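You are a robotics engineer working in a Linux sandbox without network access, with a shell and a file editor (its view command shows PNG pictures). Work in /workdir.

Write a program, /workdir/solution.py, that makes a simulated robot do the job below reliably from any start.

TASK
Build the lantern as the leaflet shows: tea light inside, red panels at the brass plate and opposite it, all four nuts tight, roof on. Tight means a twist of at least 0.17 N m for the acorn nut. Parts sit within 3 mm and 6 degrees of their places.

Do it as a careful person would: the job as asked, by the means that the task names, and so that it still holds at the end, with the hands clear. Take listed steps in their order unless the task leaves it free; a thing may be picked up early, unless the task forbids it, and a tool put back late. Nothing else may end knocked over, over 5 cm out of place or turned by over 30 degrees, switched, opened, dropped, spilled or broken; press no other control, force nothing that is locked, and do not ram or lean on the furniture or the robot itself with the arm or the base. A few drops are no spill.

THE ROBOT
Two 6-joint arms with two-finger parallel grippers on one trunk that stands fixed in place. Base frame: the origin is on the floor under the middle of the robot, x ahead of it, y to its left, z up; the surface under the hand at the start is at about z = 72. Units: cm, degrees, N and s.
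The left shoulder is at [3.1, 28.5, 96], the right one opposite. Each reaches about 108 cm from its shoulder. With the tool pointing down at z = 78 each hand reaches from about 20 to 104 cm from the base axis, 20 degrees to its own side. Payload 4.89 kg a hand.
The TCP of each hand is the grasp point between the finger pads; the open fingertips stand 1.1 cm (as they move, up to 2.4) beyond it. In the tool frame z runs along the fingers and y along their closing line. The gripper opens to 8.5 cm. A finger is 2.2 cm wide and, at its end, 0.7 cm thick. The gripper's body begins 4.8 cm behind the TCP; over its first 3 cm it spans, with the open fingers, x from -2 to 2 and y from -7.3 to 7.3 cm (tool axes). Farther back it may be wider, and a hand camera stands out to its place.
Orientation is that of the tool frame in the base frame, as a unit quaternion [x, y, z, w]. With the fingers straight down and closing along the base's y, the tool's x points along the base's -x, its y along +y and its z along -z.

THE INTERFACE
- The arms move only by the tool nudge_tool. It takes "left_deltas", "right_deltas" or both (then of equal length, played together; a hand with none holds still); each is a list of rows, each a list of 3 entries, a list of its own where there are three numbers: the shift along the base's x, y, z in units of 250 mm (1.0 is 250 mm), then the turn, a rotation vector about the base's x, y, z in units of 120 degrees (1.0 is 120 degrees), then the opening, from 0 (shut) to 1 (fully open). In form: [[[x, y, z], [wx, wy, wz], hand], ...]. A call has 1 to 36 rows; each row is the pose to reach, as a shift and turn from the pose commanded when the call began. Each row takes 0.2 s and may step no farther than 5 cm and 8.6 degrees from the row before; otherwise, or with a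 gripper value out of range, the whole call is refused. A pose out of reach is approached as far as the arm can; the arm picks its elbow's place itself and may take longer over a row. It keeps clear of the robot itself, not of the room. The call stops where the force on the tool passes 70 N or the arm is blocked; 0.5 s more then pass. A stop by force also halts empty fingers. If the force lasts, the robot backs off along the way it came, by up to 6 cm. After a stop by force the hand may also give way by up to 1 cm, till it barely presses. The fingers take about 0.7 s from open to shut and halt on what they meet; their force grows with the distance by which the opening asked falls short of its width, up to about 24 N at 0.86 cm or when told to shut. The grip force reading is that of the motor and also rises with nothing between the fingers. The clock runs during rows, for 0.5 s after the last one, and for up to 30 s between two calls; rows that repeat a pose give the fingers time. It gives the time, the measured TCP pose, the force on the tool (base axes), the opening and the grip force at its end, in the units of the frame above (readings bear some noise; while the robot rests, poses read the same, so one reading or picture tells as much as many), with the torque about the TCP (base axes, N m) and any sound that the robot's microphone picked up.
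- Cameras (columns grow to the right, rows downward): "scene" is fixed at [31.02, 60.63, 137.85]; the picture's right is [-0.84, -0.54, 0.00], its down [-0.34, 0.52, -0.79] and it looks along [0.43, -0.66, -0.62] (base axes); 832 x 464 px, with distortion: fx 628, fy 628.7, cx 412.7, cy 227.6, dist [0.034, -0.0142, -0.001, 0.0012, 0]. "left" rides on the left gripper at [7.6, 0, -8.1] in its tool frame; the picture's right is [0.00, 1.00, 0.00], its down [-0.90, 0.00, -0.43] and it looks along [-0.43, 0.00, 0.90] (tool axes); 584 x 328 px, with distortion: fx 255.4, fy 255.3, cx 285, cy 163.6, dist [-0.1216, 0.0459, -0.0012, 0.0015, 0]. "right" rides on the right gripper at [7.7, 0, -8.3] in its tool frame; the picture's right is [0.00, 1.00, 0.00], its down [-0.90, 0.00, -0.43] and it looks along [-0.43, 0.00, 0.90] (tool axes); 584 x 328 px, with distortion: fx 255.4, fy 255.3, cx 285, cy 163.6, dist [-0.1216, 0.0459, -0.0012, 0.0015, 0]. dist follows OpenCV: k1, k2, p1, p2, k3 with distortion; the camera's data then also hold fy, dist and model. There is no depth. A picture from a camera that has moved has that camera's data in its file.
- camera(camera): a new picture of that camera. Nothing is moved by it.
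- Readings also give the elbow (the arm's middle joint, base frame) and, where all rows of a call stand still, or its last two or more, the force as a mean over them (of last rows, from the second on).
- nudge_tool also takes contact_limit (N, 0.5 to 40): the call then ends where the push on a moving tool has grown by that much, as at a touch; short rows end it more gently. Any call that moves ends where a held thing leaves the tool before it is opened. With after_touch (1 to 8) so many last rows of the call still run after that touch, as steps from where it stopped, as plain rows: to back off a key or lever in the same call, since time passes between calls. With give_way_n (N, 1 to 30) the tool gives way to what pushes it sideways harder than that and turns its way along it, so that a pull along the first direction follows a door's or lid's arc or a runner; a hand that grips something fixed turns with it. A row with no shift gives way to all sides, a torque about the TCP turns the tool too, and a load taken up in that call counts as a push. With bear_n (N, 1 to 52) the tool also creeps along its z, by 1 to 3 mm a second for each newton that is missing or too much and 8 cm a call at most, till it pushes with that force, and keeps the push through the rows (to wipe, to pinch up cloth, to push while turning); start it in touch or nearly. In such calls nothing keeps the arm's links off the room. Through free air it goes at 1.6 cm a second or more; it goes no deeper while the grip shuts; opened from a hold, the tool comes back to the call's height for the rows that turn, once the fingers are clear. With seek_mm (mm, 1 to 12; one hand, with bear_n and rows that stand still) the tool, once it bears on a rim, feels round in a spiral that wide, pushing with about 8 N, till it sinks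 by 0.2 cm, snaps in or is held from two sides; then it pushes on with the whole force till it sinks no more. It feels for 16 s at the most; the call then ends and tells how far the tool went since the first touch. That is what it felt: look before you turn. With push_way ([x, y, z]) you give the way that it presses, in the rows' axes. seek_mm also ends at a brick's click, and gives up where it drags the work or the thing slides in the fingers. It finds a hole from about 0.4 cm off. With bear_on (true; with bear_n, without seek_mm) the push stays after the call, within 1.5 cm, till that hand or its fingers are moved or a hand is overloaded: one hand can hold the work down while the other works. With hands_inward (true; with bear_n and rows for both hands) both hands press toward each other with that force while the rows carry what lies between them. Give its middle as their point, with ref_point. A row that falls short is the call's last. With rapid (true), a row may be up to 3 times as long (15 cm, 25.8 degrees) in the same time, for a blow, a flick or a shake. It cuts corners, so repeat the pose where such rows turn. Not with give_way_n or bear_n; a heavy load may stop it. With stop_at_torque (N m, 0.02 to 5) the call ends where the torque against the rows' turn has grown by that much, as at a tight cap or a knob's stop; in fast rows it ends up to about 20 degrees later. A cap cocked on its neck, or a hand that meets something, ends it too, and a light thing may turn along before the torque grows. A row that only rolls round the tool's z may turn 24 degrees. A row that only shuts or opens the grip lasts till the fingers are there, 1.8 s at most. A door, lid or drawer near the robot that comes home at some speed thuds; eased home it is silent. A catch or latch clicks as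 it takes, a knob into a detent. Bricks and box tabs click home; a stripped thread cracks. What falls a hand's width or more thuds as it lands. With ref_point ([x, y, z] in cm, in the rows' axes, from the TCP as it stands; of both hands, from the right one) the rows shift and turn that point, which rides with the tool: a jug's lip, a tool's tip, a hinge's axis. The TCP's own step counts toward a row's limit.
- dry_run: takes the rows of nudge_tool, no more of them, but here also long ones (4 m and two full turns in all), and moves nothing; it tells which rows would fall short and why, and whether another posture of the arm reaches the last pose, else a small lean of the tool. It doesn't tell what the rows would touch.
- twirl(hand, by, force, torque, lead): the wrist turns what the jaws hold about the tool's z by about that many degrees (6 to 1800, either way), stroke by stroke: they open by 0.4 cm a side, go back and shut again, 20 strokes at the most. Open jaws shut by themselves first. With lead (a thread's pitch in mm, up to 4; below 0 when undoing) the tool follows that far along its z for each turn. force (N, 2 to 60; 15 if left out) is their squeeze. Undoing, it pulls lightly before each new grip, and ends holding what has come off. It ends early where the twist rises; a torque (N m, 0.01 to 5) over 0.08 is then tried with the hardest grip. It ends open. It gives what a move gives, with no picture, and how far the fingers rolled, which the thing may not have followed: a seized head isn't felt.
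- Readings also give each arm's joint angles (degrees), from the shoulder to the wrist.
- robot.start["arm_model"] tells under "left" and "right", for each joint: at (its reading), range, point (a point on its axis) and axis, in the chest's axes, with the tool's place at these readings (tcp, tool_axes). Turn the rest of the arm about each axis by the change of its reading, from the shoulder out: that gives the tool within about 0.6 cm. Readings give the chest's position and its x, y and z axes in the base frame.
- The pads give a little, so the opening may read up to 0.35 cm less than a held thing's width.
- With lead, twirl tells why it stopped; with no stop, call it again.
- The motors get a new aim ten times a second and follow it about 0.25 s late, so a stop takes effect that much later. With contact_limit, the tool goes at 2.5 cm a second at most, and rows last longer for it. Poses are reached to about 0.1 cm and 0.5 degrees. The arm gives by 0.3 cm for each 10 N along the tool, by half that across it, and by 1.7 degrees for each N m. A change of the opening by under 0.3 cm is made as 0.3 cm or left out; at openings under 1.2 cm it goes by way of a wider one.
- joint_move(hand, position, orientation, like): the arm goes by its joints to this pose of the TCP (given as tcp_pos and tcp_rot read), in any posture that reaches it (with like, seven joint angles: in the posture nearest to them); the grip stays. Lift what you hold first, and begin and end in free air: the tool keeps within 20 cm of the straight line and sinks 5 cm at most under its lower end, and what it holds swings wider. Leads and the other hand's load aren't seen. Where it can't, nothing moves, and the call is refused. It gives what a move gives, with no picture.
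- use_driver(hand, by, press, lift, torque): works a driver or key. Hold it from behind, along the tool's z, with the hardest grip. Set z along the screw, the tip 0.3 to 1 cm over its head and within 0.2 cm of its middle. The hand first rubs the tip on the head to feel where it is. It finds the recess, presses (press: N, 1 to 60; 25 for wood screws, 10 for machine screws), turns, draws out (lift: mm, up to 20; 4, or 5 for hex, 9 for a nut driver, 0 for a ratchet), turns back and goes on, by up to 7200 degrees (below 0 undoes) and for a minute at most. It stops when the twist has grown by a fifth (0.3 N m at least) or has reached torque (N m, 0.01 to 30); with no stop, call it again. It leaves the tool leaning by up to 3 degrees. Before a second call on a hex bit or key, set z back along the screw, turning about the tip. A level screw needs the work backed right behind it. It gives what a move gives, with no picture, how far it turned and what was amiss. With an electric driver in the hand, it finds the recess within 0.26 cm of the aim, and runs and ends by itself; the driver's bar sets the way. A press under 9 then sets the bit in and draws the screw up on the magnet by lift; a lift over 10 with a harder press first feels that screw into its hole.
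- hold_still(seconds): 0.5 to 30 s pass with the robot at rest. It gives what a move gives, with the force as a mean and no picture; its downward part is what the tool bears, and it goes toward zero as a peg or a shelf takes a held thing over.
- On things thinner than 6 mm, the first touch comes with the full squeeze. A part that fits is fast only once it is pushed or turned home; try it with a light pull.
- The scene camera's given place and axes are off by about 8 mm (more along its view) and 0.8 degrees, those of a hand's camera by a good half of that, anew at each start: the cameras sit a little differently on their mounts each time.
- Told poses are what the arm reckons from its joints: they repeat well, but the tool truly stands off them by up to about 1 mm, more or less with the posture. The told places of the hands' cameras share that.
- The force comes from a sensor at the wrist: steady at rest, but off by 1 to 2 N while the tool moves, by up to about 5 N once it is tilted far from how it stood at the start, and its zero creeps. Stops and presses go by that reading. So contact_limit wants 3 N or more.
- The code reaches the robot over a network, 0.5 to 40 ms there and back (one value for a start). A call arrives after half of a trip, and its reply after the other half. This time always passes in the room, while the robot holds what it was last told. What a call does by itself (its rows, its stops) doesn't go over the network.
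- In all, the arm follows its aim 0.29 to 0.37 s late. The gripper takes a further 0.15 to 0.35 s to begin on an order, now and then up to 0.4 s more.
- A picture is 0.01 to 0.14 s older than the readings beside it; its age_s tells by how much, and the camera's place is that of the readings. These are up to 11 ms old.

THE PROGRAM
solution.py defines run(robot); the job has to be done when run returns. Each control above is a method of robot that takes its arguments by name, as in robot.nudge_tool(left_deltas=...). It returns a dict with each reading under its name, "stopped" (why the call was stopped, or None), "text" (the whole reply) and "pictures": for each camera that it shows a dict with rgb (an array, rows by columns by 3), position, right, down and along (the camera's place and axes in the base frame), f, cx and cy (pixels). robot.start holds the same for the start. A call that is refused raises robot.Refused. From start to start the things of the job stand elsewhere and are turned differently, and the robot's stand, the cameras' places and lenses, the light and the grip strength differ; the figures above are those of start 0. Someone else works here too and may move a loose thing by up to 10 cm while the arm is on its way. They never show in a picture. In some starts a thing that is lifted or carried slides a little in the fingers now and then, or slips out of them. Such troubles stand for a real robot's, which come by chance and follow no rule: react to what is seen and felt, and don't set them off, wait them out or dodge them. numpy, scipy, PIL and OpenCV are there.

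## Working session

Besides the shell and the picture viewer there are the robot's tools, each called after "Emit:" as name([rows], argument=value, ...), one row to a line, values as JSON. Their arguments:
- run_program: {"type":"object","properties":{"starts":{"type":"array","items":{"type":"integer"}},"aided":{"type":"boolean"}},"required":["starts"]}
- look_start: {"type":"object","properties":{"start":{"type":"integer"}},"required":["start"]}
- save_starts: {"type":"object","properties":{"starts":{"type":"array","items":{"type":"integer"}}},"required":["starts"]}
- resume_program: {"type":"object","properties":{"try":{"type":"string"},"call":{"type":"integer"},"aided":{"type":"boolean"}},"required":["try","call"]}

Start 0 reads:
time_s: 0.0
left_tcp_pos: [52.97, 18.35, 102.91]
left_tcp_rot: [0.001, 1.0, 0.0, 0.001]
left_ft_force: [0.0, 0.0, 0.0]
left_ft_torque: [0.0, 0.0, 0.0]
left_opening: 8.52
left_gripper_force: 0.0
left_joint angles: [12.0, 4.4, 0.0, 102.3, 106.8, 90.0, 11.9]
left_elbow: [9.1, 40.61, 138.42]
right_tcp_pos: [61.64, -30.44, 101.41]
right_tcp_rot: [0.002, 1.0, 0.0, 0.0]
right_ft_force: [0.0, 0.0, 0.0]
right_ft_torque: [0.0, 0.0, 0.0]
right_opening: 8.52
right_gripper_force: 0.1
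right_joint angles: [-1.9, 10.8, 0.0, 97.2, 108.1, 90.0, -1.7]
right_elbow: [14.0, -41.6, 137.68]
chest position: [-0.0, 0.02, 95.98]
chest axes: [[1.0, -0.0004, 0.0], [0.0004, 1.0, 0.0], [0.0, 0.0, 1.0]]
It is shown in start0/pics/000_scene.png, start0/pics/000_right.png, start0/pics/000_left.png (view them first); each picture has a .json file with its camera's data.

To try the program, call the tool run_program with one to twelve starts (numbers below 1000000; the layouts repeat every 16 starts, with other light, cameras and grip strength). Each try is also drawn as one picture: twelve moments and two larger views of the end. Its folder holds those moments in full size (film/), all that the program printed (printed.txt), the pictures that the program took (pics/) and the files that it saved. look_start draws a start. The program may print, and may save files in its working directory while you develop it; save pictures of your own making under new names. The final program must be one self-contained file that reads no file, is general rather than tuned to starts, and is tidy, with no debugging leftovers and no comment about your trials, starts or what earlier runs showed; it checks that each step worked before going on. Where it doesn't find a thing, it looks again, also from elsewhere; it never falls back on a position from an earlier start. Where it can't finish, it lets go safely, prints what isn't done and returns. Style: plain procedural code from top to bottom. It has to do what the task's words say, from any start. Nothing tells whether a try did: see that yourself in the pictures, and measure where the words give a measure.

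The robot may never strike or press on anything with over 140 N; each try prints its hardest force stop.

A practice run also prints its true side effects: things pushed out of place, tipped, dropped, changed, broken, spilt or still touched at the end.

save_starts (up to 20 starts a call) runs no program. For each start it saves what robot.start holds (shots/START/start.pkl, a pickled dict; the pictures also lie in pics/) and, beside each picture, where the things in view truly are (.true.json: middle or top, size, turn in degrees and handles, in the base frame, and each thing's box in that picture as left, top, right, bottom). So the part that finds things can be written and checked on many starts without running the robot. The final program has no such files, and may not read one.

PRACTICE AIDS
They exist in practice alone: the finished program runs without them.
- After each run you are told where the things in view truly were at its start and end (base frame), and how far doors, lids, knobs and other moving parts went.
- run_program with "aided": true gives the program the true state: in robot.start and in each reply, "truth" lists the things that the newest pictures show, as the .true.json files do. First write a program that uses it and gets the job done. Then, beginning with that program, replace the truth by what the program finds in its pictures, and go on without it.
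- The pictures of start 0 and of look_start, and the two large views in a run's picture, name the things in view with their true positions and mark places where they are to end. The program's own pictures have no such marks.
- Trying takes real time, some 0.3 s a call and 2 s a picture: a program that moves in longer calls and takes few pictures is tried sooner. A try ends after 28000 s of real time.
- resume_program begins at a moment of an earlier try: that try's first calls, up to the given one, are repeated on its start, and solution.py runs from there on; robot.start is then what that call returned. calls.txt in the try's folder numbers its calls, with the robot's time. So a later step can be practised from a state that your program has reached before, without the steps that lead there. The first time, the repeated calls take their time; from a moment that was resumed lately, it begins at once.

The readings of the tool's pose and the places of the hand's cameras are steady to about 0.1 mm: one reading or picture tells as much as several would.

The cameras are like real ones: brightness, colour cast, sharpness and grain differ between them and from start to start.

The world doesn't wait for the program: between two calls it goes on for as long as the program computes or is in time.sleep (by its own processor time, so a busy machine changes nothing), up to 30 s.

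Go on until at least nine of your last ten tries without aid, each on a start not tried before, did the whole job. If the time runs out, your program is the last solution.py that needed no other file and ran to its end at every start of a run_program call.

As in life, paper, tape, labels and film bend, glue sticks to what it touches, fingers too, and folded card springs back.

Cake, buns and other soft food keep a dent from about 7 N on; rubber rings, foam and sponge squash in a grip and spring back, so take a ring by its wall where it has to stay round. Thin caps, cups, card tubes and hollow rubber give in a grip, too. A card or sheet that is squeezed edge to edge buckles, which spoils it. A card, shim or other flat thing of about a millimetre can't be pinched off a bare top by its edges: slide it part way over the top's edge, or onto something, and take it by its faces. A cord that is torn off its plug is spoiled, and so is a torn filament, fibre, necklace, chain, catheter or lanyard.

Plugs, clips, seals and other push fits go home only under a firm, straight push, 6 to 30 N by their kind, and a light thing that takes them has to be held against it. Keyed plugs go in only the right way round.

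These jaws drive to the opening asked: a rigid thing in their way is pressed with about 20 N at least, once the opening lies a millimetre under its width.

```bash
cd /workdir; ls -laR . | head -50; cat start0/pics/*.json; nproc; free -g; python3 -c "import cv2, scipy, numpy; print(cv2.__version__, scipy.__version__, numpy.__version__)"; python3 --version; pip list 2>/dev/null
```

```text
.:
total 16
drwxr-xr-x  4 agent agent 4096 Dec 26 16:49 .
drwxr-xr-x 22 root  root  4096 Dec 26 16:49 ..
drwxr-xr-x  2 agent agent 4096 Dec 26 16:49 pics
drwxr-xr-x  3 agent agent 4096 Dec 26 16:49 start0

./pics:
total 8
drwxr-xr-x 2 agent agent 4096 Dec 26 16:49 .
drwxr-xr-x 4 agent agent 4096 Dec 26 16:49 ..

./start0:
total 12
drwxr-xr-x 3 agent agent 4096 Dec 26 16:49 .
drwxr-xr-x 4 agent agent 4096 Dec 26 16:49 ..
drwxr-xr-x 2 agent agent 4096 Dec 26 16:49 pics

./start0/pics:
total 1144
drwxr-xr-x 2 agent agent   4096 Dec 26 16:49 .
drwxr-xr-x 3 agent agent   4096 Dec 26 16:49 ..
-rw-r--r-- 1 agent agent    272 Jan  1  1970 000_left.json
-rw-r--r-- 1 agent agent 232053 Jan  1  1970 000_left.png
-rw-r--r-- 1 agent agent    275 Jan  1  1970 000_right.json
-rw-r--r-- 1 agent agent 296851 Jan  1  1970 000_right.png
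-rw-r--r-- 1 agent agent    273 Jan  1  1970 000_scene.json
-rw-r--r-- 1 agent agent 614526 Jan  1  1970 000_scene.png
{"position": [45.41, 18.4, 111.04], "right": [0.0022, 1.0, 0.0002], "down": [0.9025, -0.0022, 0.4306], "along": [0.4306, -0.0008, -0.9025], "f": 255.4, "cx": 285.0, "cy": 163.6, "fy": 255.3, "dist": [-0.1216, 0.0459, -0.0012, 0.0015, 0], "model": "radial", "age_s": 0.114}{"position": [53.92, -30.37, 109.73], "right": [0.0035, 1.0, -0.0002], "down": [0.9026, -0.0032, 0.4305], "along": [0.4305, -0.0017, -0.9026], "f": 255.4, "cx": 285.0, "cy": 163.6, "fy": 255.3, "dist": [-0.1216, 0.0459, -0.0012, 0.0015, 0], "model": "radial", "age_s": 0.113}{"position": [31.02, 60.63, 137.85], "right": [-0.8388, -0.5444, 0.0], "down": [-0.3353, 0.5167, -0.7878], "along": [0.4289, -0.6608, -0.6159], "f": 628.0, "cx": 412.7, "cy": 227.6, "fy": 628.7, "dist": [0.034, -0.0142, -0.001, 0.0012, 0], "model": "radial", "age_s": 0.11}2
               total        used        free      shared  buff/cache   available
Mem:               3           0           3           0           0           3
Swap:              0           0           0
4.12.0 1.16.1 2.3.5
Python 3.13.15
```

View /workdir/start0/pics/000_scene.png

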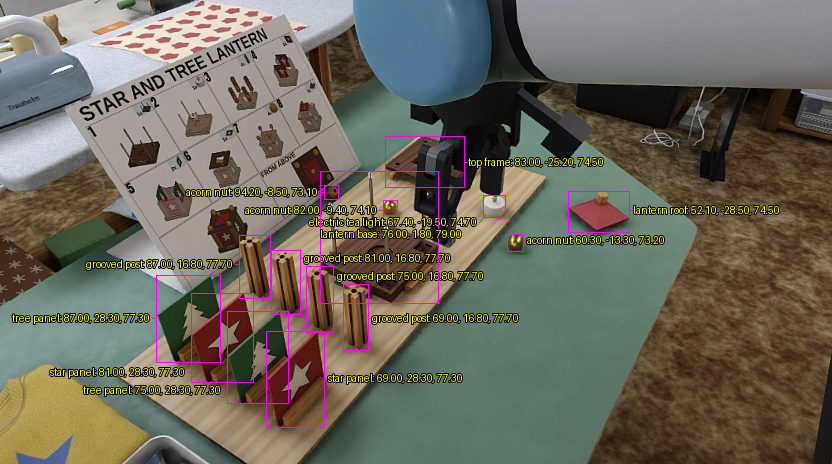

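View /workdir/start0/pics/000_right.png

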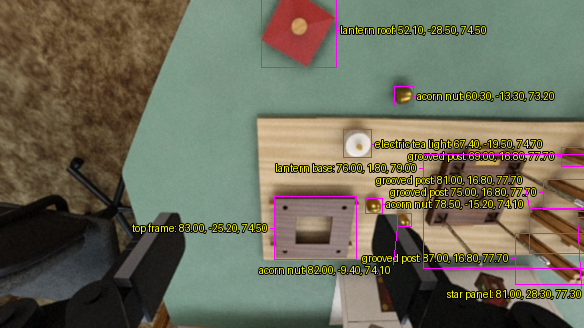

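View /workdir/start0/pics/000_left.png

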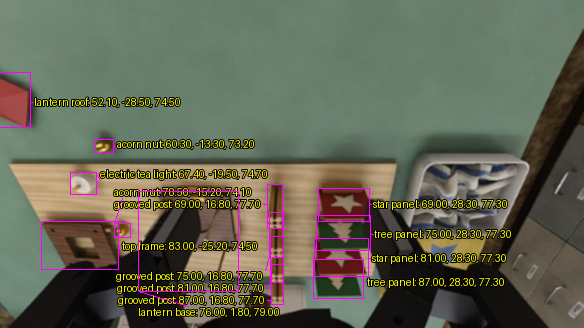

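Emit:
save_starts(starts=[0,1,2,3,4,5,6,7,8,9,10,11,12,13,14,15])

```text
shots/0: start.pkl, pics/000_scene.true.json, pics/000_right.true.json, pics/000_left.true.json
shots/1: start.pkl, pics/000_scene.true.json, pics/000_right.true.json, pics/000_left.true.json
shots/2: start.pkl, pics/000_scene.true.json, pics/000_right.true.json, pics/000_left.true.json
shots/3: start.pkl, pics/000_scene.true.json, pics/000_right.true.json, pics/000_left.true.json
shots/4: start.pkl, pics/000_scene.true.json, pics/000_right.true.json, pics/000_left.true.json
shots/5: start.pkl, pics/000_scene.true.json, pics/000_right.true.json, pics/000_left.true.json
shots/6: start.pkl, pics/000_scene.true.json, pics/000_right.true.json, pics/000_left.true.json
shots/7: start.pkl, pics/000_scene.true.json, pics/000_right.true.json, pics/000_left.true.json
shots/8: start.pkl, pics/000_scene.true.json, pics/000_right.true.json, pics/000_left.true.json
shots/9: start.pkl, pics/000_scene.true.json, pics/000_right.true.json, pics/000_left.true.json
shots/10: start.pkl, pics/000_scene.true.json, pics/000_right.true.json, pics/000_left.true.json
shots/11: start.pkl, pics/000_scene.true.json, pics/000_right.true.json, pics/000_left.true.json
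shots/12: start.pkl, pics/000_scene.true.json, pics/000_right.true.json, pics/000_left.true.json
shots/13: start.pkl, pics/000_scene.true.json, pics/000_right.true.json, pics/000_left.true.json
shots/14: start.pkl, pics/000_scene.true.json, pics/000_right.true.json, pics/000_left.true.json
shots/15: start.pkl, pics/000_scene.true.json, pics/000_right.true.json, pics/000_left.true.json
```

```bash
cd /workdir; ls shots/0/pics; cat shots/0/pics/000_scene.true.json; echo; python3 -c "
import pickle
d=pickle.load(open('shots/0/start.pkl','rb'))
for k,v in d.items():
    if k=='pictures':
        for c,p in v.items(): print(c,{a:(b if a!='rgb' else b.shape) for a,b in p.items()})
    else: print(k,':',v)
"
```

```text
000_left.json
000_left.png
000_left.true.json
000_right.json
000_right.png
000_right.true.json
000_scene.json
000_scene.png
000_scene.true.json
{"time_s": 0.0, "things": [{"name": "electric tea light", "centre": [67.4, -19.5, 74.7], "size": [3.7, 3.7, 3.7], "yaw": -34.0, "tilt": 0, "foot_top_z": [72.9, 76.6], "box": [483, 195, 505, 217]}, {"name": "grooved post", "centre": [69.0, 16.8, 77.7], "size": [2.0, 2.0, 9.6], "yaw": -90.0, "tilt": 0, "foot_top_z": [72.9, 82.5], "box": [343, 284, 368, 350]}, {"name": "grooved post", "centre": [75.0, 16.8, 77.7], "size": [2.0, 2.0, 9.6], "yaw": -90.0, "tilt": 0, "foot_top_z": [72.9, 82.5], "box": [306, 266, 333, 332]}, {"name": "grooved post", "centre": [81.0, 16.8, 77.7], "size": [2.0, 2.0, 9.6], "yaw": -90.0, "tilt": 0, "foot_top_z": [72.9, 82.5], "box": [271, 250, 300, 314]}, {"name": "grooved post", "centre": [87.0, 16.8, 77.7], "size": [2.0, 2.0, 9.6], "yaw": -90.0, "tilt": 0, "foot_top_z": [72.9, 82.5], "box": [239, 235, 270, 298]}, {"name": "star panel", "centre": [69.0, 28.3, 77.3], "size": [8.3, 0.3, 8.9], "yaw":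 -90.0, "tilt": 0, "foot_top_z": [72.9, 81.8], "box": [266, 331, 324, 427]}, {"name": "star panel", "centre": [81.0, 28.3, 77.3], "size": [8.3, 0.3, 8.9], "yaw": -90.0, "tilt": 0, "foot_top_z": [72.9, 81.8], "box": [191, 293, 253, 382]}, {"name": "tree panel", "centre": [75.0, 28.3, 77.3], "size": [8.3, 0.3, 8.9], "yaw": -90.0, "tilt": 0, "foot_top_z": [72.9, 81.8], "box": [227, 311, 288, 403]}, {"name": "tree panel", "centre": [87.0, 28.3, 77.3], "size": [8.3, 0.3, 8.9], "yaw": -90.0, "tilt": 0, "foot_top_z": [72.9, 81.8], "box": [156, 275, 220, 362]}, {"name": "top frame", "centre": [83.0, -25.2, 74.5], "size": [13.0, 13.0, 0.8], "yaw": -90.0, "tilt": 0, "foot_top_z": [74.1, 74.9], "box": [385, 136, 464, 187]}, {"name": "lantern roof", "centre": [52.1, -28.5, 74.5], "size": [7.0, 7.0, 5.0], "yaw": -29.0, "tilt": 0, "foot_top_z": [72.0, 77.0], "box": [568, 191, 629, 232]}, {"name": "acorn nut", "centre": [60.3, -13.3, 73.2], "size": [2.4, 2.4, 2.4], "yaw": 13.0, "tilt": 90, "foot_top_z": [71.7, 74.6], "box": [507, 234, 523, 251]}, {"name": "acorn nut", "centre": [78.5, -15.2, 74.1], "size": [2.4, 2.4, 2.4], "yaw": 58.0, "tilt": 0, "foot_top_z": [72.9, 75.3]}, {"name": "acorn nut", "centre": [82.0, -9.4, 74.1], "size": [2.4, 2.4, 2.4], "yaw": -36.0, "tilt": 0, "foot_top_z": [72.9, 75.3], "box": [383, 200, 397, 215]}, {"name": "acorn nut", "centre": [94.2, -8.5, 73.1], "size": [2.4, 2.4, 2.4], "yaw": 103.0, "tilt": 123, "foot_top_z": [71.3, 75.0], "box": [324, 185, 338, 199]}, {"name": "lantern base", "centre": [76.0, 1.8, 79.0], "size": [13.0, 13.0, 12.3], "yaw": -90.0, "tilt": 0, "foot_top_z": [72.9, 85.2], "box": [320, 171, 438, 303]}]}
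stopped : None
text : time_s: 0.0
left_tcp_pos: [52.97, 18.35, 102.91]
left_tcp_rot: [0.001, 1.0, 0.0, 0.001]
left_ft_force: [0.0, 0.0, 0.0]
left_ft_torque: [0.0, 0.0, 0.0]
left_opening: 8.52
left_gripper_force: 0.0
left_joint angles: [12.0, 4.4, 0.0, 102.3, 106.8, 90.0, 11.9]
left_elbow: [9.1, 40.61, 138.42]
right_tcp_pos: [61.64, -30.44, 101.41]
right_tcp_rot: [0.002, 1.0, 0.0, 0.0]
right_ft_force: [0.0, 0.0, 0.0]
right_ft_torque: [0.0, 0.0, 0.0]
right_opening: 8.52
right_gripper_force: 0.1
right_joint angles: [-1.9, 10.8, 0.0, 97.2, 108.1, 90.0, -1.7]
right_elbow: [14.0, -41.6, 137.68]
chest position: [-0.0, 0.02, 95.98]
chest axes: [[1.0, -0.0004, 0.0], [0.0004, 1.0, 0.0], [0.0, 0.0, 1.0]]
time_s : 0.0
left_tcp_pos : [52.97, 18.35, 102.91]
left_tcp_rot : [0.001, 1.0, 0.0, 0.001]
left_ft_force : [0.0, 0.0, 0.0]
left_ft_torque : [0.0, 0.0, 0.0]
left_opening : 8.52
left_gripper_force : 0.0
left_joint angles : [12.0, 4.4, 0.0, 102.3, 106.8, 90.0, 11.9]
left_elbow : [9.1, 40.61, 138.42]
right_tcp_pos : [61.64, -30.44, 101.41]
right_tcp_rot : [0.002, 1.0, 0.0, 0.0]
right_ft_force : [0.0, 0.0, 0.0]
right_ft_torque : [0.0, 0.0, 0.0]
right_opening : 8.52
right_gripper_force : 0.1
right_joint angles : [-1.9, 10.8, 0.0, 97.2, 108.1, 90.0, -1.7]
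right_elbow : [14.0, -41.6, 137.68]
chest position : [-0.0, 0.02, 95.98]
chest axes : [[1.0, -0.0004, 0.0], [0.0004, 1.0, 0.0], [0.0, 0.0, 1.0]]
scene {'position': array([ 31.02,  60.63, 137.85]), 'right': array([-0.8388, -0.5444,  0.    ]), 'down': array([-0.3353,  0.5167, -0.7878]), 'along': array([ 0.4289, -0.6608, -0.6159]), 'f': 628.0, 'cx': 412.7, 'cy': 227.6, 'fy': 628.7, 'dist': array([ 0.034 , -0.0142, -0.001 ,  0.0012,  0.    ]), 'model': 'radial', 'age_s': 0.11, 'rgb': (464, 832, 3)}
right {'position': array([ 53.92, -30.37, 109.73]), 'right': array([ 3.5e-03,  1.0e+00, -2.0e-04]), 'down': array([ 0.9026, -0.0032,  0.4305]), 'along': array([ 0.4305, -0.0017, -0.9026]), 'f': 255.4, 'cx': 285.0, 'cy': 163.6, 'fy': 255.3, 'dist': array([-0.1216,  0.0459, -0.0012,  0.0015,  0.    ]), 'model': 'radial', 'age_s': 0.113, 'rgb': (328, 584, 3)}
left {'position': array([ 45.41,  18.4 , 111.04]), 'right': array([2.2e-03, 1.0e+00, 2.0e-04]), 'down': array([ 0.9025, -0.0022,  0.4306]), 'along': array([ 4.306e-01, -8.000e-04, -9.025e-01]), 'f': 255.4, 'cx': 285.0, 'cy': 163.6, 'fy': 255.3, 'dist': array([-0.1216,  0.0459, -0.0012,  0.0015,  0.    ]), 'model': 'radial', 'age_s': 0.114, 'rgb': (328, 584, 3)}
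arm_model : {'left': {'at': [11.96, 4.41, 0.0, 102.3, 106.77, 90.01, 11.88], 'range': [[-170.0, 170.0], [-95.0, 112.0], [0.0, 0.0], [2.0, 164.0], [-66.0, 273.0], [-170.0, 170.0], [-175.0, 175.0]], 'point': [[6.0, 42.0, 0.0], [3.14, 28.5, 0.0], [3.14, 28.5, 0.0], [9.05, 40.64, 42.37], [45.78, 32.86, 31.1], [43.15, 20.43, 31.1], [52.95, 18.36, 21.11]], 'axis': [[0.0, 0.0, -1.0], [0.2072, 0.9783, 0.0], [0.0, 0.0, 0.0], [0.2072, 0.9783, 0.0], [-0.2072, -0.9783, 0.0], [0.9783, -0.2072, 0.001], [-0.0011, 0.0, 1.0]], 'slides': [False, False, False, False, False, False, False], 'tcp': [52.96, 18.36, 6.91], 'tool_axes': [[-1.0, 0.0014, -0.0011], [0.0014, 1.0, 0.0], [0.0011, 0.0, -1.0]]}, 'right': {'at': [-1.88, 10.82, 0.0, 97.23, 108.09, 90.02, -1.74], 'range': [[-170.0, 170.0], [-95.0, 112.0], [0.0, 0.0], [2.0, 164.0], [-66.0, 273.0], [-170.0, 170.0], [-175.0, 175.0]], 'point': [[6.0, -42.0, 0.0], [6.45, -28.21, 0.0], [6.45, -28.21, 0.0], [14.0, -41.56, 41.74], [51.25, -42.79, 29.6], [51.66, -30.09, 29.6], [61.67, -30.42, 19.61]], 'axis': [[0.0, 0.0, 1.0], [0.0328, 0.9995, 0.0], [0.0, 0.0, 0.0], [0.0328, 0.9995, 0.0], [-0.0328, -0.9995, 0.0], [-0.9995, 0.0328, -0.0008], [0.0008, -0.0004, -1.0]], 'slides': [False, False, False, False, False, False, False], 'tcp': [61.68, -30.43, 5.4], 'tool_axes': [[-1.0, 0.0025, -0.0008], [0.0025, 1.0, -0.0004], [0.0008, -0.0004, -1.0]]}}
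```

```bash
cd /workdir; mkdir -p v; python3 -c "
import cv2,numpy as np
for g in range(4):
    ims=[cv2.imread(f'shots/{i}/pics/000_scene.png') for i in range(4*g,4*g+4)]
    cv2.imwrite(f'v/sc{g}.png',np.vstack([np.hstack(ims[:2]),np.hstack(ims[2:])]))
im=cv2.imread('shots/0/pics/000_scene.png')
cv2.imwrite('v/leaf.png',cv2.resize(im[0:300,50:400],None,fx=4,fy=4,interpolation=cv2.INTER_CUBIC))
"
```

```text
(no output)
```

View /workdir/v/leaf.png

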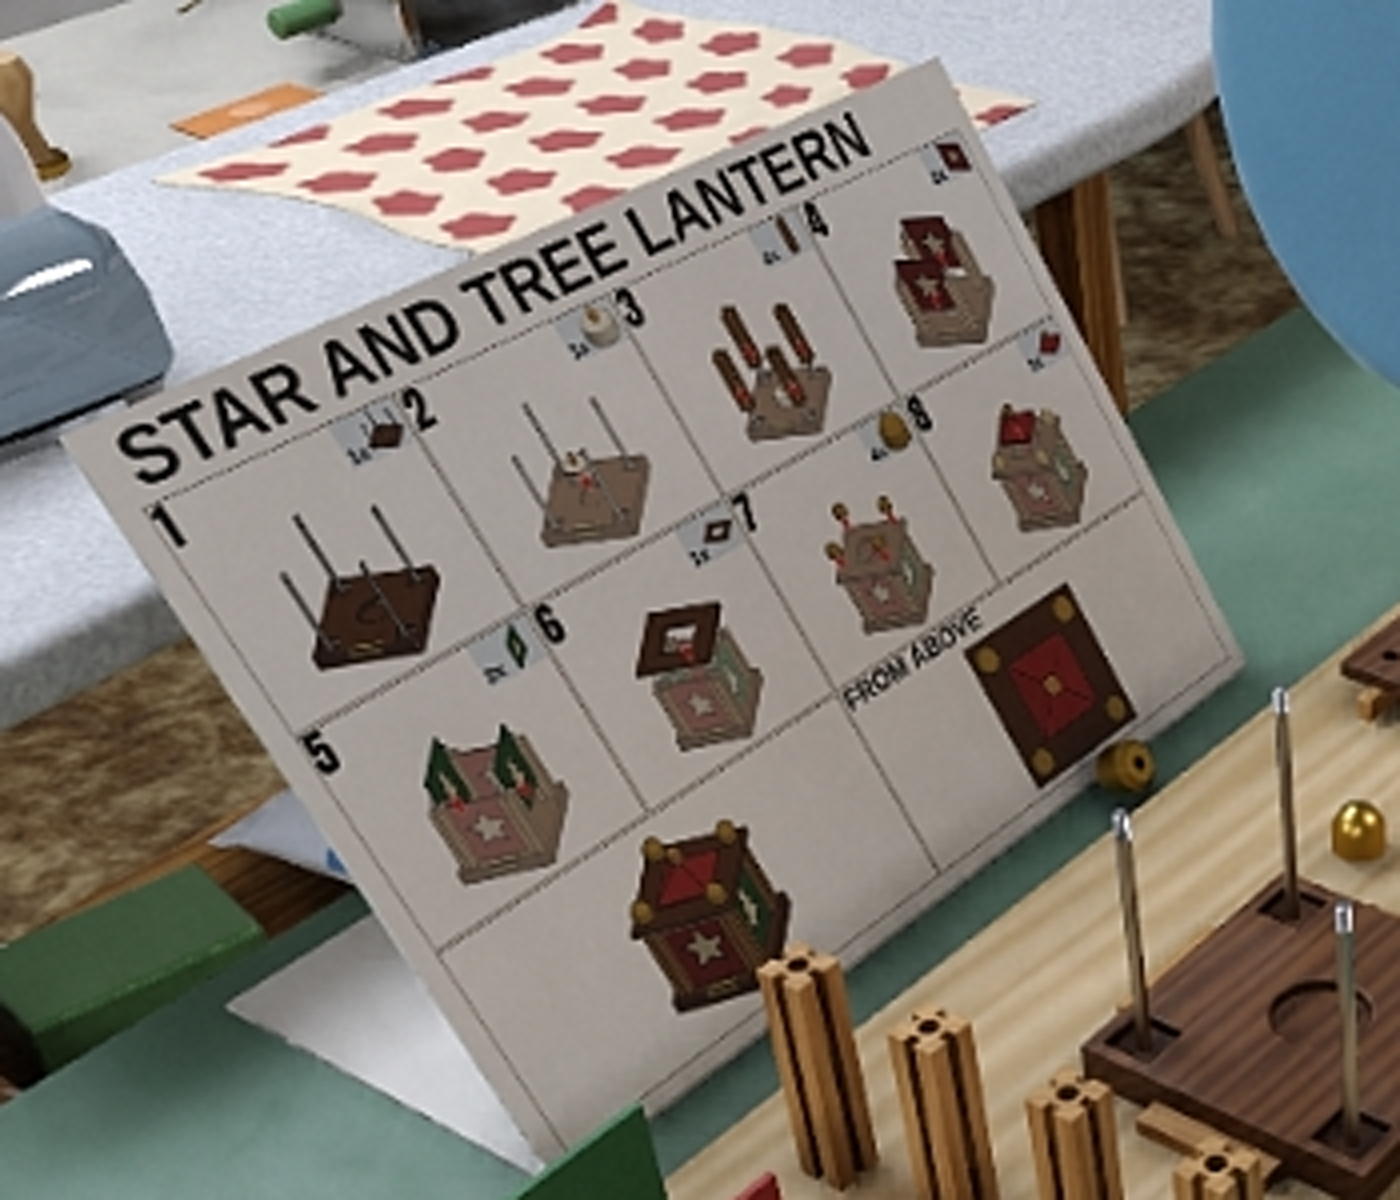

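View /workdir/v/sc0.png

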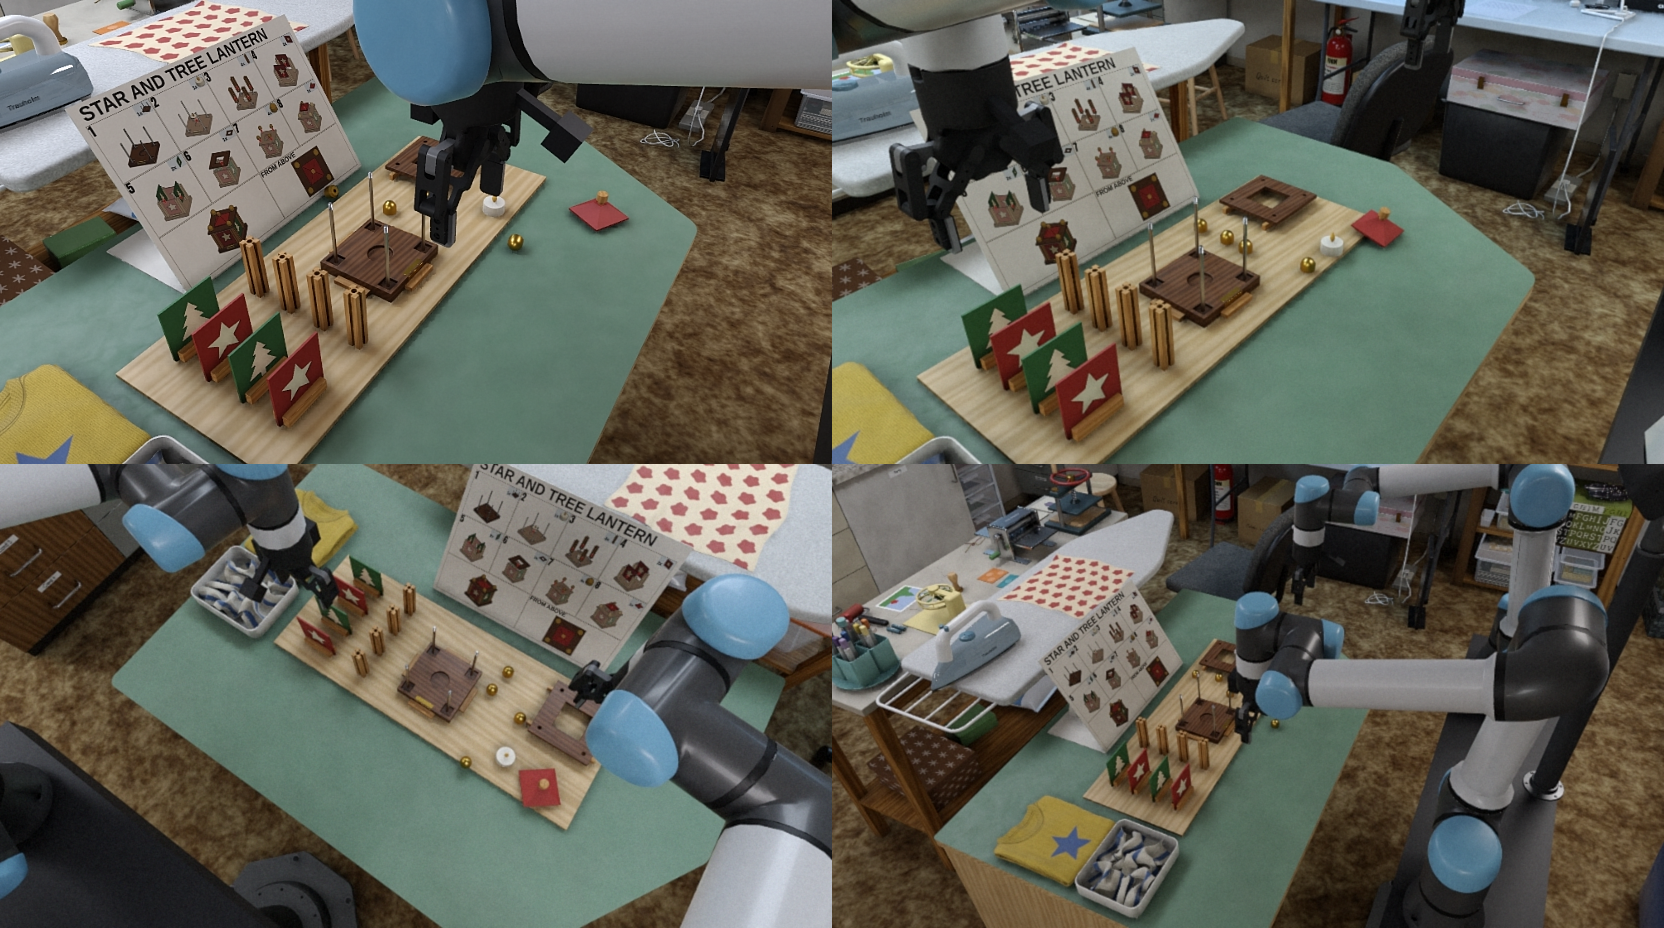

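```bash
cd /workdir; cat > tab.py <<'E'
import json,pickle,sys,glob
import numpy as np
def truth(s):
    out={}
    for c in ['scene','left','right']:
        d=json.load(open(f'shots/{s}/pics/000_{c}.true.json'))
        for t in d['things']:
            out[(t['name'],tuple(t['centre']))]=t
    return list(out.values())
if __name__=='__main__':
  for s in sys.argv[1:]:
    d=pickle.load(open(f'shots/{s}/start.pkl','rb'))
    T=truth(s)
    b=[t for t in T if t['name']=='lantern base'][0]
    a=np.radians(b['yaw']+90); R=np.array([[np.cos(a),np.sin(a)],[-np.sin(a),np.cos(a)]])
    print('==',s,'base',b['centre'],b['yaw'],b['foot_top_z'],'L',d['left_tcp_pos'],'R',d['right_tcp_pos'],'cam',d['pictures']['scene']['position'])
    for n in ['grooved post','star panel','tree panel','top frame','electric tea light','lantern roof','acorn nut']:
        print('  ',n[:8],'; '.join('(%.1f %.1f z%.1f y%d t%d)'%(*(R@(np.array(t['centre'][:2])-b['centre'][:2])),t['centre'][2],t['yaw']-b['yaw'],t['tilt']) for t in T if t['name']==n))
E
python3 tab.py $(seq 0 15)
```

```text
== 0 base [76.0, 1.8, 79.0] -90.0 [72.9, 85.2] L [52.97, 18.35, 102.91] R [61.64, -30.44, 101.41] cam [ 31.02  60.63 137.85]
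   grooved  (-7.0 15.0 z77.7 y0 t0); (-1.0 15.0 z77.7 y0 t0); (5.0 15.0 z77.7 y0 t0); (11.0 15.0 z77.7 y0 t0)
   star pan (-7.0 26.5 z77.3 y0 t0); (5.0 26.5 z77.3 y0 t0)
   tree pan (-1.0 26.5 z77.3 y0 t0); (11.0 26.5 z77.3 y0 t0)
   top fram (7.0 -27.0 z74.5 y0 t0)
   electric (-8.6 -21.3 z74.7 y56 t0)
   lantern  (-23.9 -30.3 z74.5 y61 t0)
   acorn nu (-15.7 -15.1 z73.2 y103 t90); (2.5 -17.0 z74.1 y148 t0); (6.0 -11.2 z74.1 y54 t0); (18.2 -10.3 z73.1 y193 t123)Traceback (most recent call last):
  File "/workdir/tab.py", line 14, in <module>
    b=[t for t in T if t['name']=='lantern base'][0]
      ~~~~~~~~~~~~~~~~~~~~~~~~~~~~~~~~~~~~~~~~~~~^^^
IndexError: list index out of range
```

```bash
cd /workdir; for s in $(seq 0 15); do python3 - <<E
from tab import *
import collections
print($s, dict(collections.Counter(t['name'] for t in truth($s))))
E
done; python3 -c "
from tab import *
for t in truth(1): print(t)"
```

```text
0 {'electric tea light': 1, 'grooved post': 4, 'star panel': 2, 'tree panel': 2, 'top frame': 1, 'lantern roof': 1, 'acorn nut': 4, 'lantern base': 1}
1 {'electric tea light': 1, 'grooved post': 4, 'star panel': 2, 'tree panel': 2, 'top frame': 1, 'lantern roof': 1, 'acorn nut': 4, 'napkin': 1}
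2 {'electric tea light': 1, 'grooved post': 4, 'star panel': 2, 'tree panel': 2, 'top frame': 1, 'lantern roof': 1, 'acorn nut': 4, 'lantern base': 1}
3 {'electric tea light': 1, 'grooved post': 4, 'star panel': 2, 'tree panel': 2, 'top frame': 1, 'lantern roof': 1, 'acorn nut': 4, 'napkin': 1}
4 {'electric tea light': 1, 'grooved post': 4, 'star panel': 2, 'tree panel': 2, 'top frame': 1, 'lantern roof': 1, 'acorn nut': 4, 'napkin': 1}
5 {'electric tea light': 1, 'grooved post': 4, 'star panel': 2, 'tree panel': 2, 'top frame': 1, 'lantern roof': 1, 'acorn nut': 4, 'lantern base': 1}
6 {'electric tea light': 1, 'grooved post': 4, 'star panel': 2, 'tree panel': 2, 'top frame': 1, 'lantern roof': 1, 'acorn nut': 4, 'lantern base': 1}
7 {'electric tea light': 1, 'grooved post': 4, 'star panel': 2, 'tree panel': 2, 'top frame': 1, 'lantern roof': 1, 'acorn nut': 4, 'lantern base': 1}
8 {'electric tea light': 1, 'grooved post': 4, 'star panel': 2, 'tree panel': 2, 'top frame': 1, 'lantern roof': 1, 'acorn nut': 4, 'lantern base': 1}
9 {'electric tea light': 1, 'grooved post': 4, 'star panel': 2, 'tree panel': 2, 'top frame': 1, 'lantern roof': 1, 'acorn nut': 4, 'napkin': 1}
10 {'electric tea light': 1, 'grooved post': 4, 'star panel': 2, 'tree panel': 2, 'top frame': 1, 'lantern roof': 1, 'acorn nut': 4, 'lantern base': 1}
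11 {'electric tea light': 1, 'grooved post': 4, 'star panel': 2, 'tree panel': 2, 'top frame': 1, 'lantern roof': 1, 'acorn nut': 4, 'lantern base': 1}
12 {'electric tea light': 1, 'grooved post': 4, 'star panel': 2, 'tree panel': 2, 'top frame': 1, 'lantern roof': 1, 'acorn nut': 4}
13 {'electric tea light': 1, 'grooved post': 4, 'star panel': 2, 'tree panel': 2, 'top frame': 1, 'lantern roof': 1, 'acorn nut': 4, 'lantern base': 1}
14 {'electric tea light': 1, 'grooved post': 4, 'star panel': 2, 'tree panel': 2, 'top frame': 1, 'lantern roof': 1, 'acorn nut': 4, 'napkin': 1}
15 {'electric tea light': 1, 'grooved post': 4, 'star panel': 2, 'tree panel': 2, 'top frame': 1, 'lantern roof': 1, 'acorn nut': 4, 'napkin': 1}
{'name': 'electric tea light', 'centre': [60.9, -14.7, 74.7], 'size': [3.7, 3.7, 3.7], 'yaw': 164.0, 'tilt': 0, 'foot_top_z': [72.9, 76.6], 'box': [307, 138, 330, 162]}
{'name': 'grooved post', 'centre': [64.0, 21.8, 77.7], 'size': [2.0, 2.0, 9.6], 'yaw': -90.0, 'tilt': 0, 'foot_top_z': [72.9, 82.5], 'box': [499, 158, 563, 195]}
{'name': 'grooved post', 'centre': [70.0, 21.8, 77.7], 'size': [2.0, 2.0, 9.6], 'yaw': -90.0, 'tilt': 0, 'foot_top_z': [72.9, 82.5], 'box': [488, 185, 545, 225]}
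{'name': 'grooved post', 'centre': [76.0, 21.8, 77.7], 'size': [2.0, 2.0, 9.6], 'yaw': -90.0, 'tilt': 0, 'foot_top_z': [72.9, 82.5], 'box': [478, 210, 530, 252]}
{'name': 'grooved post', 'centre': [82.0, 21.8, 77.7], 'size': [2.0, 2.0, 9.6], 'yaw': -90.0, 'tilt': 0, 'foot_top_z': [72.9, 82.5], 'box': [468, 231, 516, 275]}
{'name': 'star panel', 'centre': [64.0, 33.3, 77.3], 'size': [8.3, 0.3, 8.9], 'yaw': -90.0, 'tilt': 0, 'foot_top_z': [72.9, 81.8], 'box': [542, 162, 585, 182]}
{'name': 'star panel', 'centre': [76.0, 33.3, 77.3], 'size': [8.3, 0.3, 8.9], 'yaw': -90.0, 'tilt': 0, 'foot_top_z': [72.9, 81.8], 'box': [530, 217, 586, 245]}
{'name': 'tree panel', 'centre': [70.0, 33.3, 77.3], 'size': [8.3, 0.3, 8.9], 'yaw': -90.0, 'tilt': 0, 'foot_top_z': [72.9, 81.8], 'box': [529, 189, 585, 217]}
{'name': 'tree panel', 'centre': [82.0, 33.3, 77.3], 'size': [8.3, 0.3, 8.9], 'yaw': -90.0, 'tilt': 0, 'foot_top_z': [72.9, 81.8], 'box': [524, 239, 587, 269]}
{'name': 'top frame', 'centre': [78.0, -20.2, 74.5], 'size': [13.0, 13.0, 0.8], 'yaw': -90.0, 'tilt': 0, 'foot_top_z': [74.1, 74.9], 'box': [251, 202, 321, 256]}
{'name': 'lantern roof', 'centre': [57.5, -25.2, 75.1], 'size': [7.0, 7.0, 5.0], 'yaw': -2.0, 'tilt': 14, 'foot_top_z': [71.8, 78.4], 'box': [236, 111, 278, 154]}
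{'name': 'acorn nut', 'centre': [60.9, -7.5, 74.1], 'size': [2.4, 2.4, 2.4], 'yaw': 61.0, 'tilt': 0, 'foot_top_z': [72.9, 75.3], 'box': [352, 142, 368, 157]}
{'name': 'acorn nut', 'centre': [71.8, -5.4, 74.1], 'size': [2.4, 2.4, 2.4], 'yaw': 46.0, 'tilt': 0, 'foot_top_z': [72.9, 75.3], 'box': [357, 195, 371, 209]}
{'name': 'acorn nut', 'centre': [76.0, -5.7, 74.1], 'size': [2.4, 2.4, 2.4], 'yaw': -90.0, 'tilt': 0, 'foot_top_z': [72.9, 75.3], 'box': [352, 213, 366, 227]}
{'name': 'acorn nut', 'centre': [82.0, -5.7, 74.1], 'size': [2.4, 2.4, 2.4], 'yaw': -90.0, 'tilt': 0, 'foot_top_z': [72.9, 75.3], 'box': [349, 237, 362, 250]}
{'name': 'napkin', 'centre': [65.4, 55.5, 73.9], 'corners': [[58.2, 48.2, 72.5], [72.9, 47.0, 73.6], [72.2, 61.5, 72.5], [57.6, 64.6, 72.5]], 'top_z': 76.5, 'own_corners': [[57.6, 64.6, 72.5], [58.2, 48.2, 72.5], [72.9, 47.0, 73.6], [72.2, 61.5, 72.5]], 'lies_open': 0.35}
```

```bash
cd /workdir; cat > tab.py <<'E'
import json,pickle,sys,glob
import numpy as np
def truth(s):
    out={}
    for c in ['scene','left','right']:
        d=json.load(open(f'shots/{s}/pics/000_{c}.true.json'))
        for t in d['things']:
            out[(t['name'],tuple(t['centre']))]=t
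    return list(out.values())
if __name__=='__main__':
  for s in sys.argv[1:]:
    d=pickle.load(open(f'shots/{s}/start.pkl','rb'))
    T=truth(s)
    bs=[t for t in T if t['name']=='lantern base']
    P=np.array([t['centre'] for t in T if t['name']=='grooved post'])
    b=[t for t in T if t['name']=='grooved post'][0]
    a=np.radians(b['yaw']+90); R=np.array([[np.cos(a),np.sin(a)],[-np.sin(a),np.cos(a)]])
    c=P.mean(0)[:2]-R.T@[2,15]
    print('==',s,'base',c.round(1),b['yaw'],[(x['centre'],x['yaw']) for x in bs],'L',d['left_tcp_pos'],'R',d['right_tcp_pos'],'cam',d['pictures']['scene']['position'])
    for n in ['star panel','top frame','electric tea light','lantern roof','acorn nut']:
        print('  ',n[:8],'; '.join('(%.1f %.1f z%.1f y%d t%d)'%(*(R@(np.array(t['centre'][:2])-c)),t['centre'][2],t['yaw']-b['yaw'],t['tilt']) for t in T if t['name']==n),end='')
    print()
E
python3 tab.py $(seq 0 15)
```

```text
== 0 base [76.   1.8] -90.0 [([76.0, 1.8, 79.0], -90.0)] L [52.97, 18.35, 102.91] R [61.64, -30.44, 101.41] cam [ 31.02  60.63 137.85]
   star pan (-7.0 26.5 z77.3 y0 t0); (5.0 26.5 z77.3 y0 t0)   top fram (7.0 -27.0 z74.5 y0 t0)   electric (-8.6 -21.3 z74.7 y56 t0)   lantern  (-23.9 -30.3 z74.5 y61 t0)   acorn nu (-15.7 -15.1 z73.2 y103 t90); (2.5 -17.0 z74.1 y148 t0); (6.0 -11.2 z74.1 y54 t0); (18.2 -10.3 z73.1 y193 t123)
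== 1 base [71.   6.8] -90.0 [] L [67.75, 37.74, 101.05] R [52.2, -20.45, 106.38] cam [ 19.14  62.85 131.26]
   star pan (-7.0 26.5 z77.3 y0 t0); (5.0 26.5 z77.3 y0 t0)   top fram (7.0 -27.0 z74.5 y0 t0)   electric (-10.1 -21.5 z74.7 y254 t0)   lantern  (-13.5 -32.0 z75.1 y88 t14)   acorn nu (-10.1 -14.3 z74.1 y151 t0); (0.8 -12.2 z74.1 y136 t0); (5.0 -12.5 z74.1 y0 t0); (11.0 -12.5 z74.1 y0 t0)
== 2 base [71.  -8.2] -90.0 [([71.0, -8.2, 79.0], -90.0)] L [63.56, 15.21, 98.24] R [69.46, -36.66, 101.74] cam [ 37.85 -25.97 166.8 ]
   star pan (-7.0 26.5 z77.3 y0 t0); (5.0 26.5 z77.3 y0 t0)   top fram (7.0 -27.0 z74.5 y0 t0)   electric (-6.5 -19.5 z74.7 y0 t0)   lantern  (-8.0 -27.9 z75.4 y-53 t0)   acorn nu (-11.7 -13.6 z74.1 y225 t0); (2.2 -18.0 z74.1 y93 t0); (4.5 -10.1 z74.1 y248 t0); (9.8 -10.9 z74.1 y-65 t0)
== 3 base [76.   6.8] -90.0 [] L [50.67, 31.2, 103.69] R [58.51, -18.18, 105.14] cam [ 13.79 116.47 193.86]
   star pan (-7.0 26.5 z77.3 y0 t0); (5.0 26.5 z77.3 y0 t0)   top fram (7.0 -27.0 z74.5 y0 t0)   electric (-17.3 -16.0 z73.8 y-47 t0)   lantern  (-14.5 -31.8 z75.0 y-78 t10)   acorn nu (-17.4 -7.1 z73.2 y108 t0); (-1.0 -12.5 z74.1 y0 t0); (5.1 -17.5 z74.1 y-54 t0); (12.2 -16.1 z74.1 y115 t0)
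== 4 base [71.   1.8] -90.0 [] L [39.17, 60.7, 99.12] R [67.03, -34.89, 98.99] cam [ 26.45  68.43 163.38]
   star pan (-7.0 26.5 z77.3 y0 t0); (5.0 26.5 z77.3 y0 t0)   top fram (7.0 -27.0 z74.5 y0 t0)   electric (-13.1 -19.7 z74.4 y122 t25)   lantern  (-14.0 -30.3 z75.1 y-74 t10)   acorn nu (-10.6 -14.0 z74.1 y83 t0); (-0.8 -17.2 z74.1 y135 t0); (5.0 -12.5 z74.1 y0 t0); (13.0 -11.4 z74.1 y-57 t0)
== 5 base [81.   6.8] -90.0 [([81.0, 6.8, 79.0], -90.0)] L [60.83, 28.62, 101.24] R [52.15, -20.55, 106.54] cam [ 57.7  -67.23 142.18]
   star pan (-7.0 26.5 z77.3 y0 t0); (5.0 26.5 z77.3 y0 t0)   top fram (7.0 -27.0 z74.5 y0 t0)   electric (-18.7 -15.9 z73.8 y87 t0)   lantern  (-13.0 -34.2 z75.2 y155 t13)   acorn nu (-5.5 -12.9 z74.1 y21 t0); (-0.3 -11.0 z74.1 y161 t0); (5.0 -12.5 z74.1 y0 t0); (10.0 -12.0 z74.1 y95 t0)
== 6 base [76.   1.8] -90.0 [([76.0, 1.8, 79.0], -90.0)] L [67.13, 20.52, 101.26] R [63.53, -24.98, 100.85] cam [ 50.09  69.48 138.14]
   star pan (-7.0 26.5 z77.3 y0 t0); (5.0 26.5 z77.3 y0 t0)   top fram (7.0 -27.0 z74.5 y0 t0)   electric (-17.8 -19.6 z73.8 y198 t0)   lantern  (-11.4 -31.4 z75.4 y-64 t0)   acorn nu (-11.0 -13.6 z74.1 y187 t0); (-1.0 -12.5 z74.1 y0 t0); (4.0 -13.9 z74.1 y185 t0); (13.9 -14.2 z74.1 y-86 t0)
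== 7 base [81.  11.8] -90.0 [([81.0, 11.8, 79.0], -90.0)] L [53.2, 32.27, 102.79] R [61.65, -20.82, 100.59] cam [ 59.76  60.08 155.04]
   star pan (-7.0 26.5 z77.3 y0 t0); (5.0 26.5 z77.3 y0 t0)   top fram (7.0 -27.0 z74.5 y0 t0)   electric (-8.7 -18.5 z74.7 y17 t0)   lantern  (-13.0 -26.4 z75.2 y1 t17)   acorn nu (-17.9 -11.6 z73.2 y-88 t0); (-1.0 -12.5 z74.1 y0 t0); (1.5 -16.3 z74.1 y-88 t0); (13.8 -13.6 z74.1 y178 t0)
== 8 base [81.  11.8] -90.0 [([81.0, 11.8, 79.0], -90.0)] L [68.47, 31.5, 97.45] R [54.76, -12.16, 101.79] cam [ 54.4  -58.03 132.29]
   star pan (-7.0 26.5 z77.3 y0 t0); (5.0 26.5 z77.3 y0 t0)   top fram (7.0 -27.0 z74.5 y0 t0)   electric (-7.9 -20.5 z74.7 y121 t0)   lantern  (-9.0 -30.4 z75.4 y173 t0)   acorn nu (-7.0 -12.5 z74.1 y0 t0); (-2.2 -10.6 z74.1 y20 t0); (1.5 -16.5 z74.1 y178 t0); (18.3 -16.3 z73.1 y150 t123)
== 9 base [76.  -8.2] -90.0 [] L [67.61, 16.18, 97.96] R [69.36, -33.84, 105.25] cam [   7.95 -101.35  157.05]
   star pan (-7.0 26.5 z77.3 y0 t0); (5.0 26.5 z77.3 y0 t0)   top fram (7.0 -27.0 z74.5 y0 t0)   electric (-26.7 -15.1 z73.8 y240 t0)   lantern  (-8.5 -32.6 z75.4 y0 t0)   acorn nu (-19.9 -17.8 z73.2 y46 t0); (-0.6 -15.8 z74.1 y212 t0); (5.0 -12.5 z74.1 y0 t0); (9.3 -12.8 z74.1 y161 t0)
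== 10 base [76.   1.8] -90.0 [([76.0, 1.8, 79.0], -90.0)] L [60.71, 22.07, 106.35] R [62.14, -27.87, 99.22] cam [ 54.58   5.96 174.65]
   star pan (-7.0 26.5 z77.3 y0 t0); (5.0 26.5 z77.3 y0 t0)   top fram (7.0 -27.0 z74.5 y0 t0)   electric (-9.9 -22.8 z74.7 y0 t0)   lantern  (-9.9 -34.5 z75.4 y168 t0)   acorn nu (-7.0 -12.5 z74.1 y0 t0); (-0.6 -13.6 z74.1 y-45 t0); (5.0 -12.5 z74.1 y0 t0); (15.0 -11.4 z74.1 y111 t0)
== 11 base [71.   1.8] -90.0 [([71.0, 1.8, 79.0], -90.0)] L [61.45, 25.0, 104.37] R [52.82, -18.74, 104.62] cam [ 39.97   9.33 172.  ]
   star pan (-7.0 26.5 z77.3 y0 t0); (5.0 26.5 z77.3 y0 t0)   top fram (7.0 -27.0 z74.5 y0 t0)   electric (-8.8 -17.4 z74.7 y-9 t0)   lantern  (-20.4 -31.4 z74.5 y-28 t0)   acorn nu (-7.0 -12.5 z74.1 y0 t0); (-2.0 -12.9 z74.1 y-10 t0); (3.7 -10.1 z74.1 y27 t0); (11.0 -12.5 z74.1 y0 t0)
== 12 base [86.   6.8] -90.0 [] L [37.75, 63.22, 99.16] R [53.9, -15.55, 98.98] cam [ 32.82  84.27 156.9 ]
   star pan (-7.0 26.5 z77.3 y0 t0); (5.0 26.5 z77.3 y0 t0)   top fram (7.0 -27.0 z74.5 y0 t0)   electric (-18.5 -15.5 z73.8 y35 t0)   lantern  (-11.1 -28.2 z75.4 y141 t0)   acorn nu (-7.0 -12.5 z74.1 y0 t0); (-1.0 -12.5 z74.1 y0 t0); (5.0 -12.5 z74.1 y0 t0); (14.2 -14.8 z74.1 y86 t0)
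== 13 base [71.  11.8] -90.0 [([71.0, 11.8, 79.0], -90.0)] L [60.55, 35.09, 102.78] R [57.97, -17.82, 102.25] cam [ 23.89  11.47 202.06]
   star pan (-7.0 26.5 z77.3 y0 t0); (5.0 26.5 z77.3 y0 t0)   top fram (7.0 -27.0 z74.5 y0 t0)   electric (-8.9 -21.7 z74.7 y213 t0)   lantern  (-8.0 -31.3 z75.4 y166 t0)   acorn nu (-6.1 -13.8 z74.1 y-32 t0); (2.1 -17.7 z74.1 y192 t0); (5.0 -12.5 z74.1 y0 t0); (18.0 -17.1 z73.2 y191 t90)
== 14 base [81.   6.8] -90.0 [] L [69.5, 38.68, 104.58] R [65.86, -32.12, 105.49] cam [ 46.52 -11.17 168.4 ]
   star pan (-7.0 26.5 z77.3 y0 t0); (5.0 26.5 z77.3 y0 t0)   top fram (7.0 -27.0 z74.5 y0 t0)   electric (-5.9 -21.7 z74.7 y257 t0)   lantern  (-6.5 -29.5 z75.4 y0 t0)   acorn nu (-5.3 -14.0 z74.1 y46 t0); (-1.0 -12.5 z74.1 y0 t0); (5.0 -12.5 z74.1 y0 t0); (9.5 -10.2 z74.1 y85 t0)
== 15 base [81.   6.8] -90.0 [] L [63.18, 35.13, 101.69] R [59.61, -29.28, 103.01] cam [ 60.18   6.28 172.69]
   star pan (-7.0 26.5 z77.3 y0 t0); (5.0 26.5 z77.3 y0 t0)   top fram (7.0 -27.0 z74.5 y0 t0)   electric (-6.7 -21.7 z74.7 y35 t0)   lantern  (-10.2 -31.8 z75.4 y30 t0)   acorn nu (-17.9 -11.6 z73.2 y-23 t0); (-0.8 -15.1 z74.1 y113 t0); (4.7 -14.0 z74.1 y-87 t0); (14.0 -10.9 z74.1 y-5 t0)
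```

Emit:
look_start(start=2)

```text
time_s: 0.0
left_tcp_pos: [63.56, 15.21, 98.24]
left_tcp_rot: [0.0, 1.0, 0.0, 0.001]
left_ft_force: [0.0, 0.0, 0.0]
left_ft_torque: [0.0, 0.0, 0.0]
left_opening: 8.52
left_gripper_force: 0.1
left_joint angles: [12.7, 20.9, 0.0, 88.9, 109.8, 90.0, 12.7]
left_elbow: [20.58, 38.0, 135.72]
right_tcp_pos: [69.46, -36.66, 101.74]
right_tcp_rot: [0.0, 1.0, -0.001, 0.001]
right_ft_force: [0.0, 0.0, 0.0]
right_ft_torque: [0.0, 0.0, 0.0]
right_opening: 8.52
right_gripper_force: 0.0
right_joint angles: [-7.3, 19.8, 0.0, 85.1, 105.0, 90.1, -7.2]
right_elbow: [20.3, -43.11, 136.0]
chest position: [-0.01, 0.01, 96.0]
chest axes: [[1.0, -0.0004, 0.0], [0.0004, 1.0, 0.0], [0.0, 0.0, 1.0]]
pictures: runs/002_start2/pics/000_scene.png, runs/002_start2/pics/000_right.png, runs/002_start2/pics/000_left.png
```

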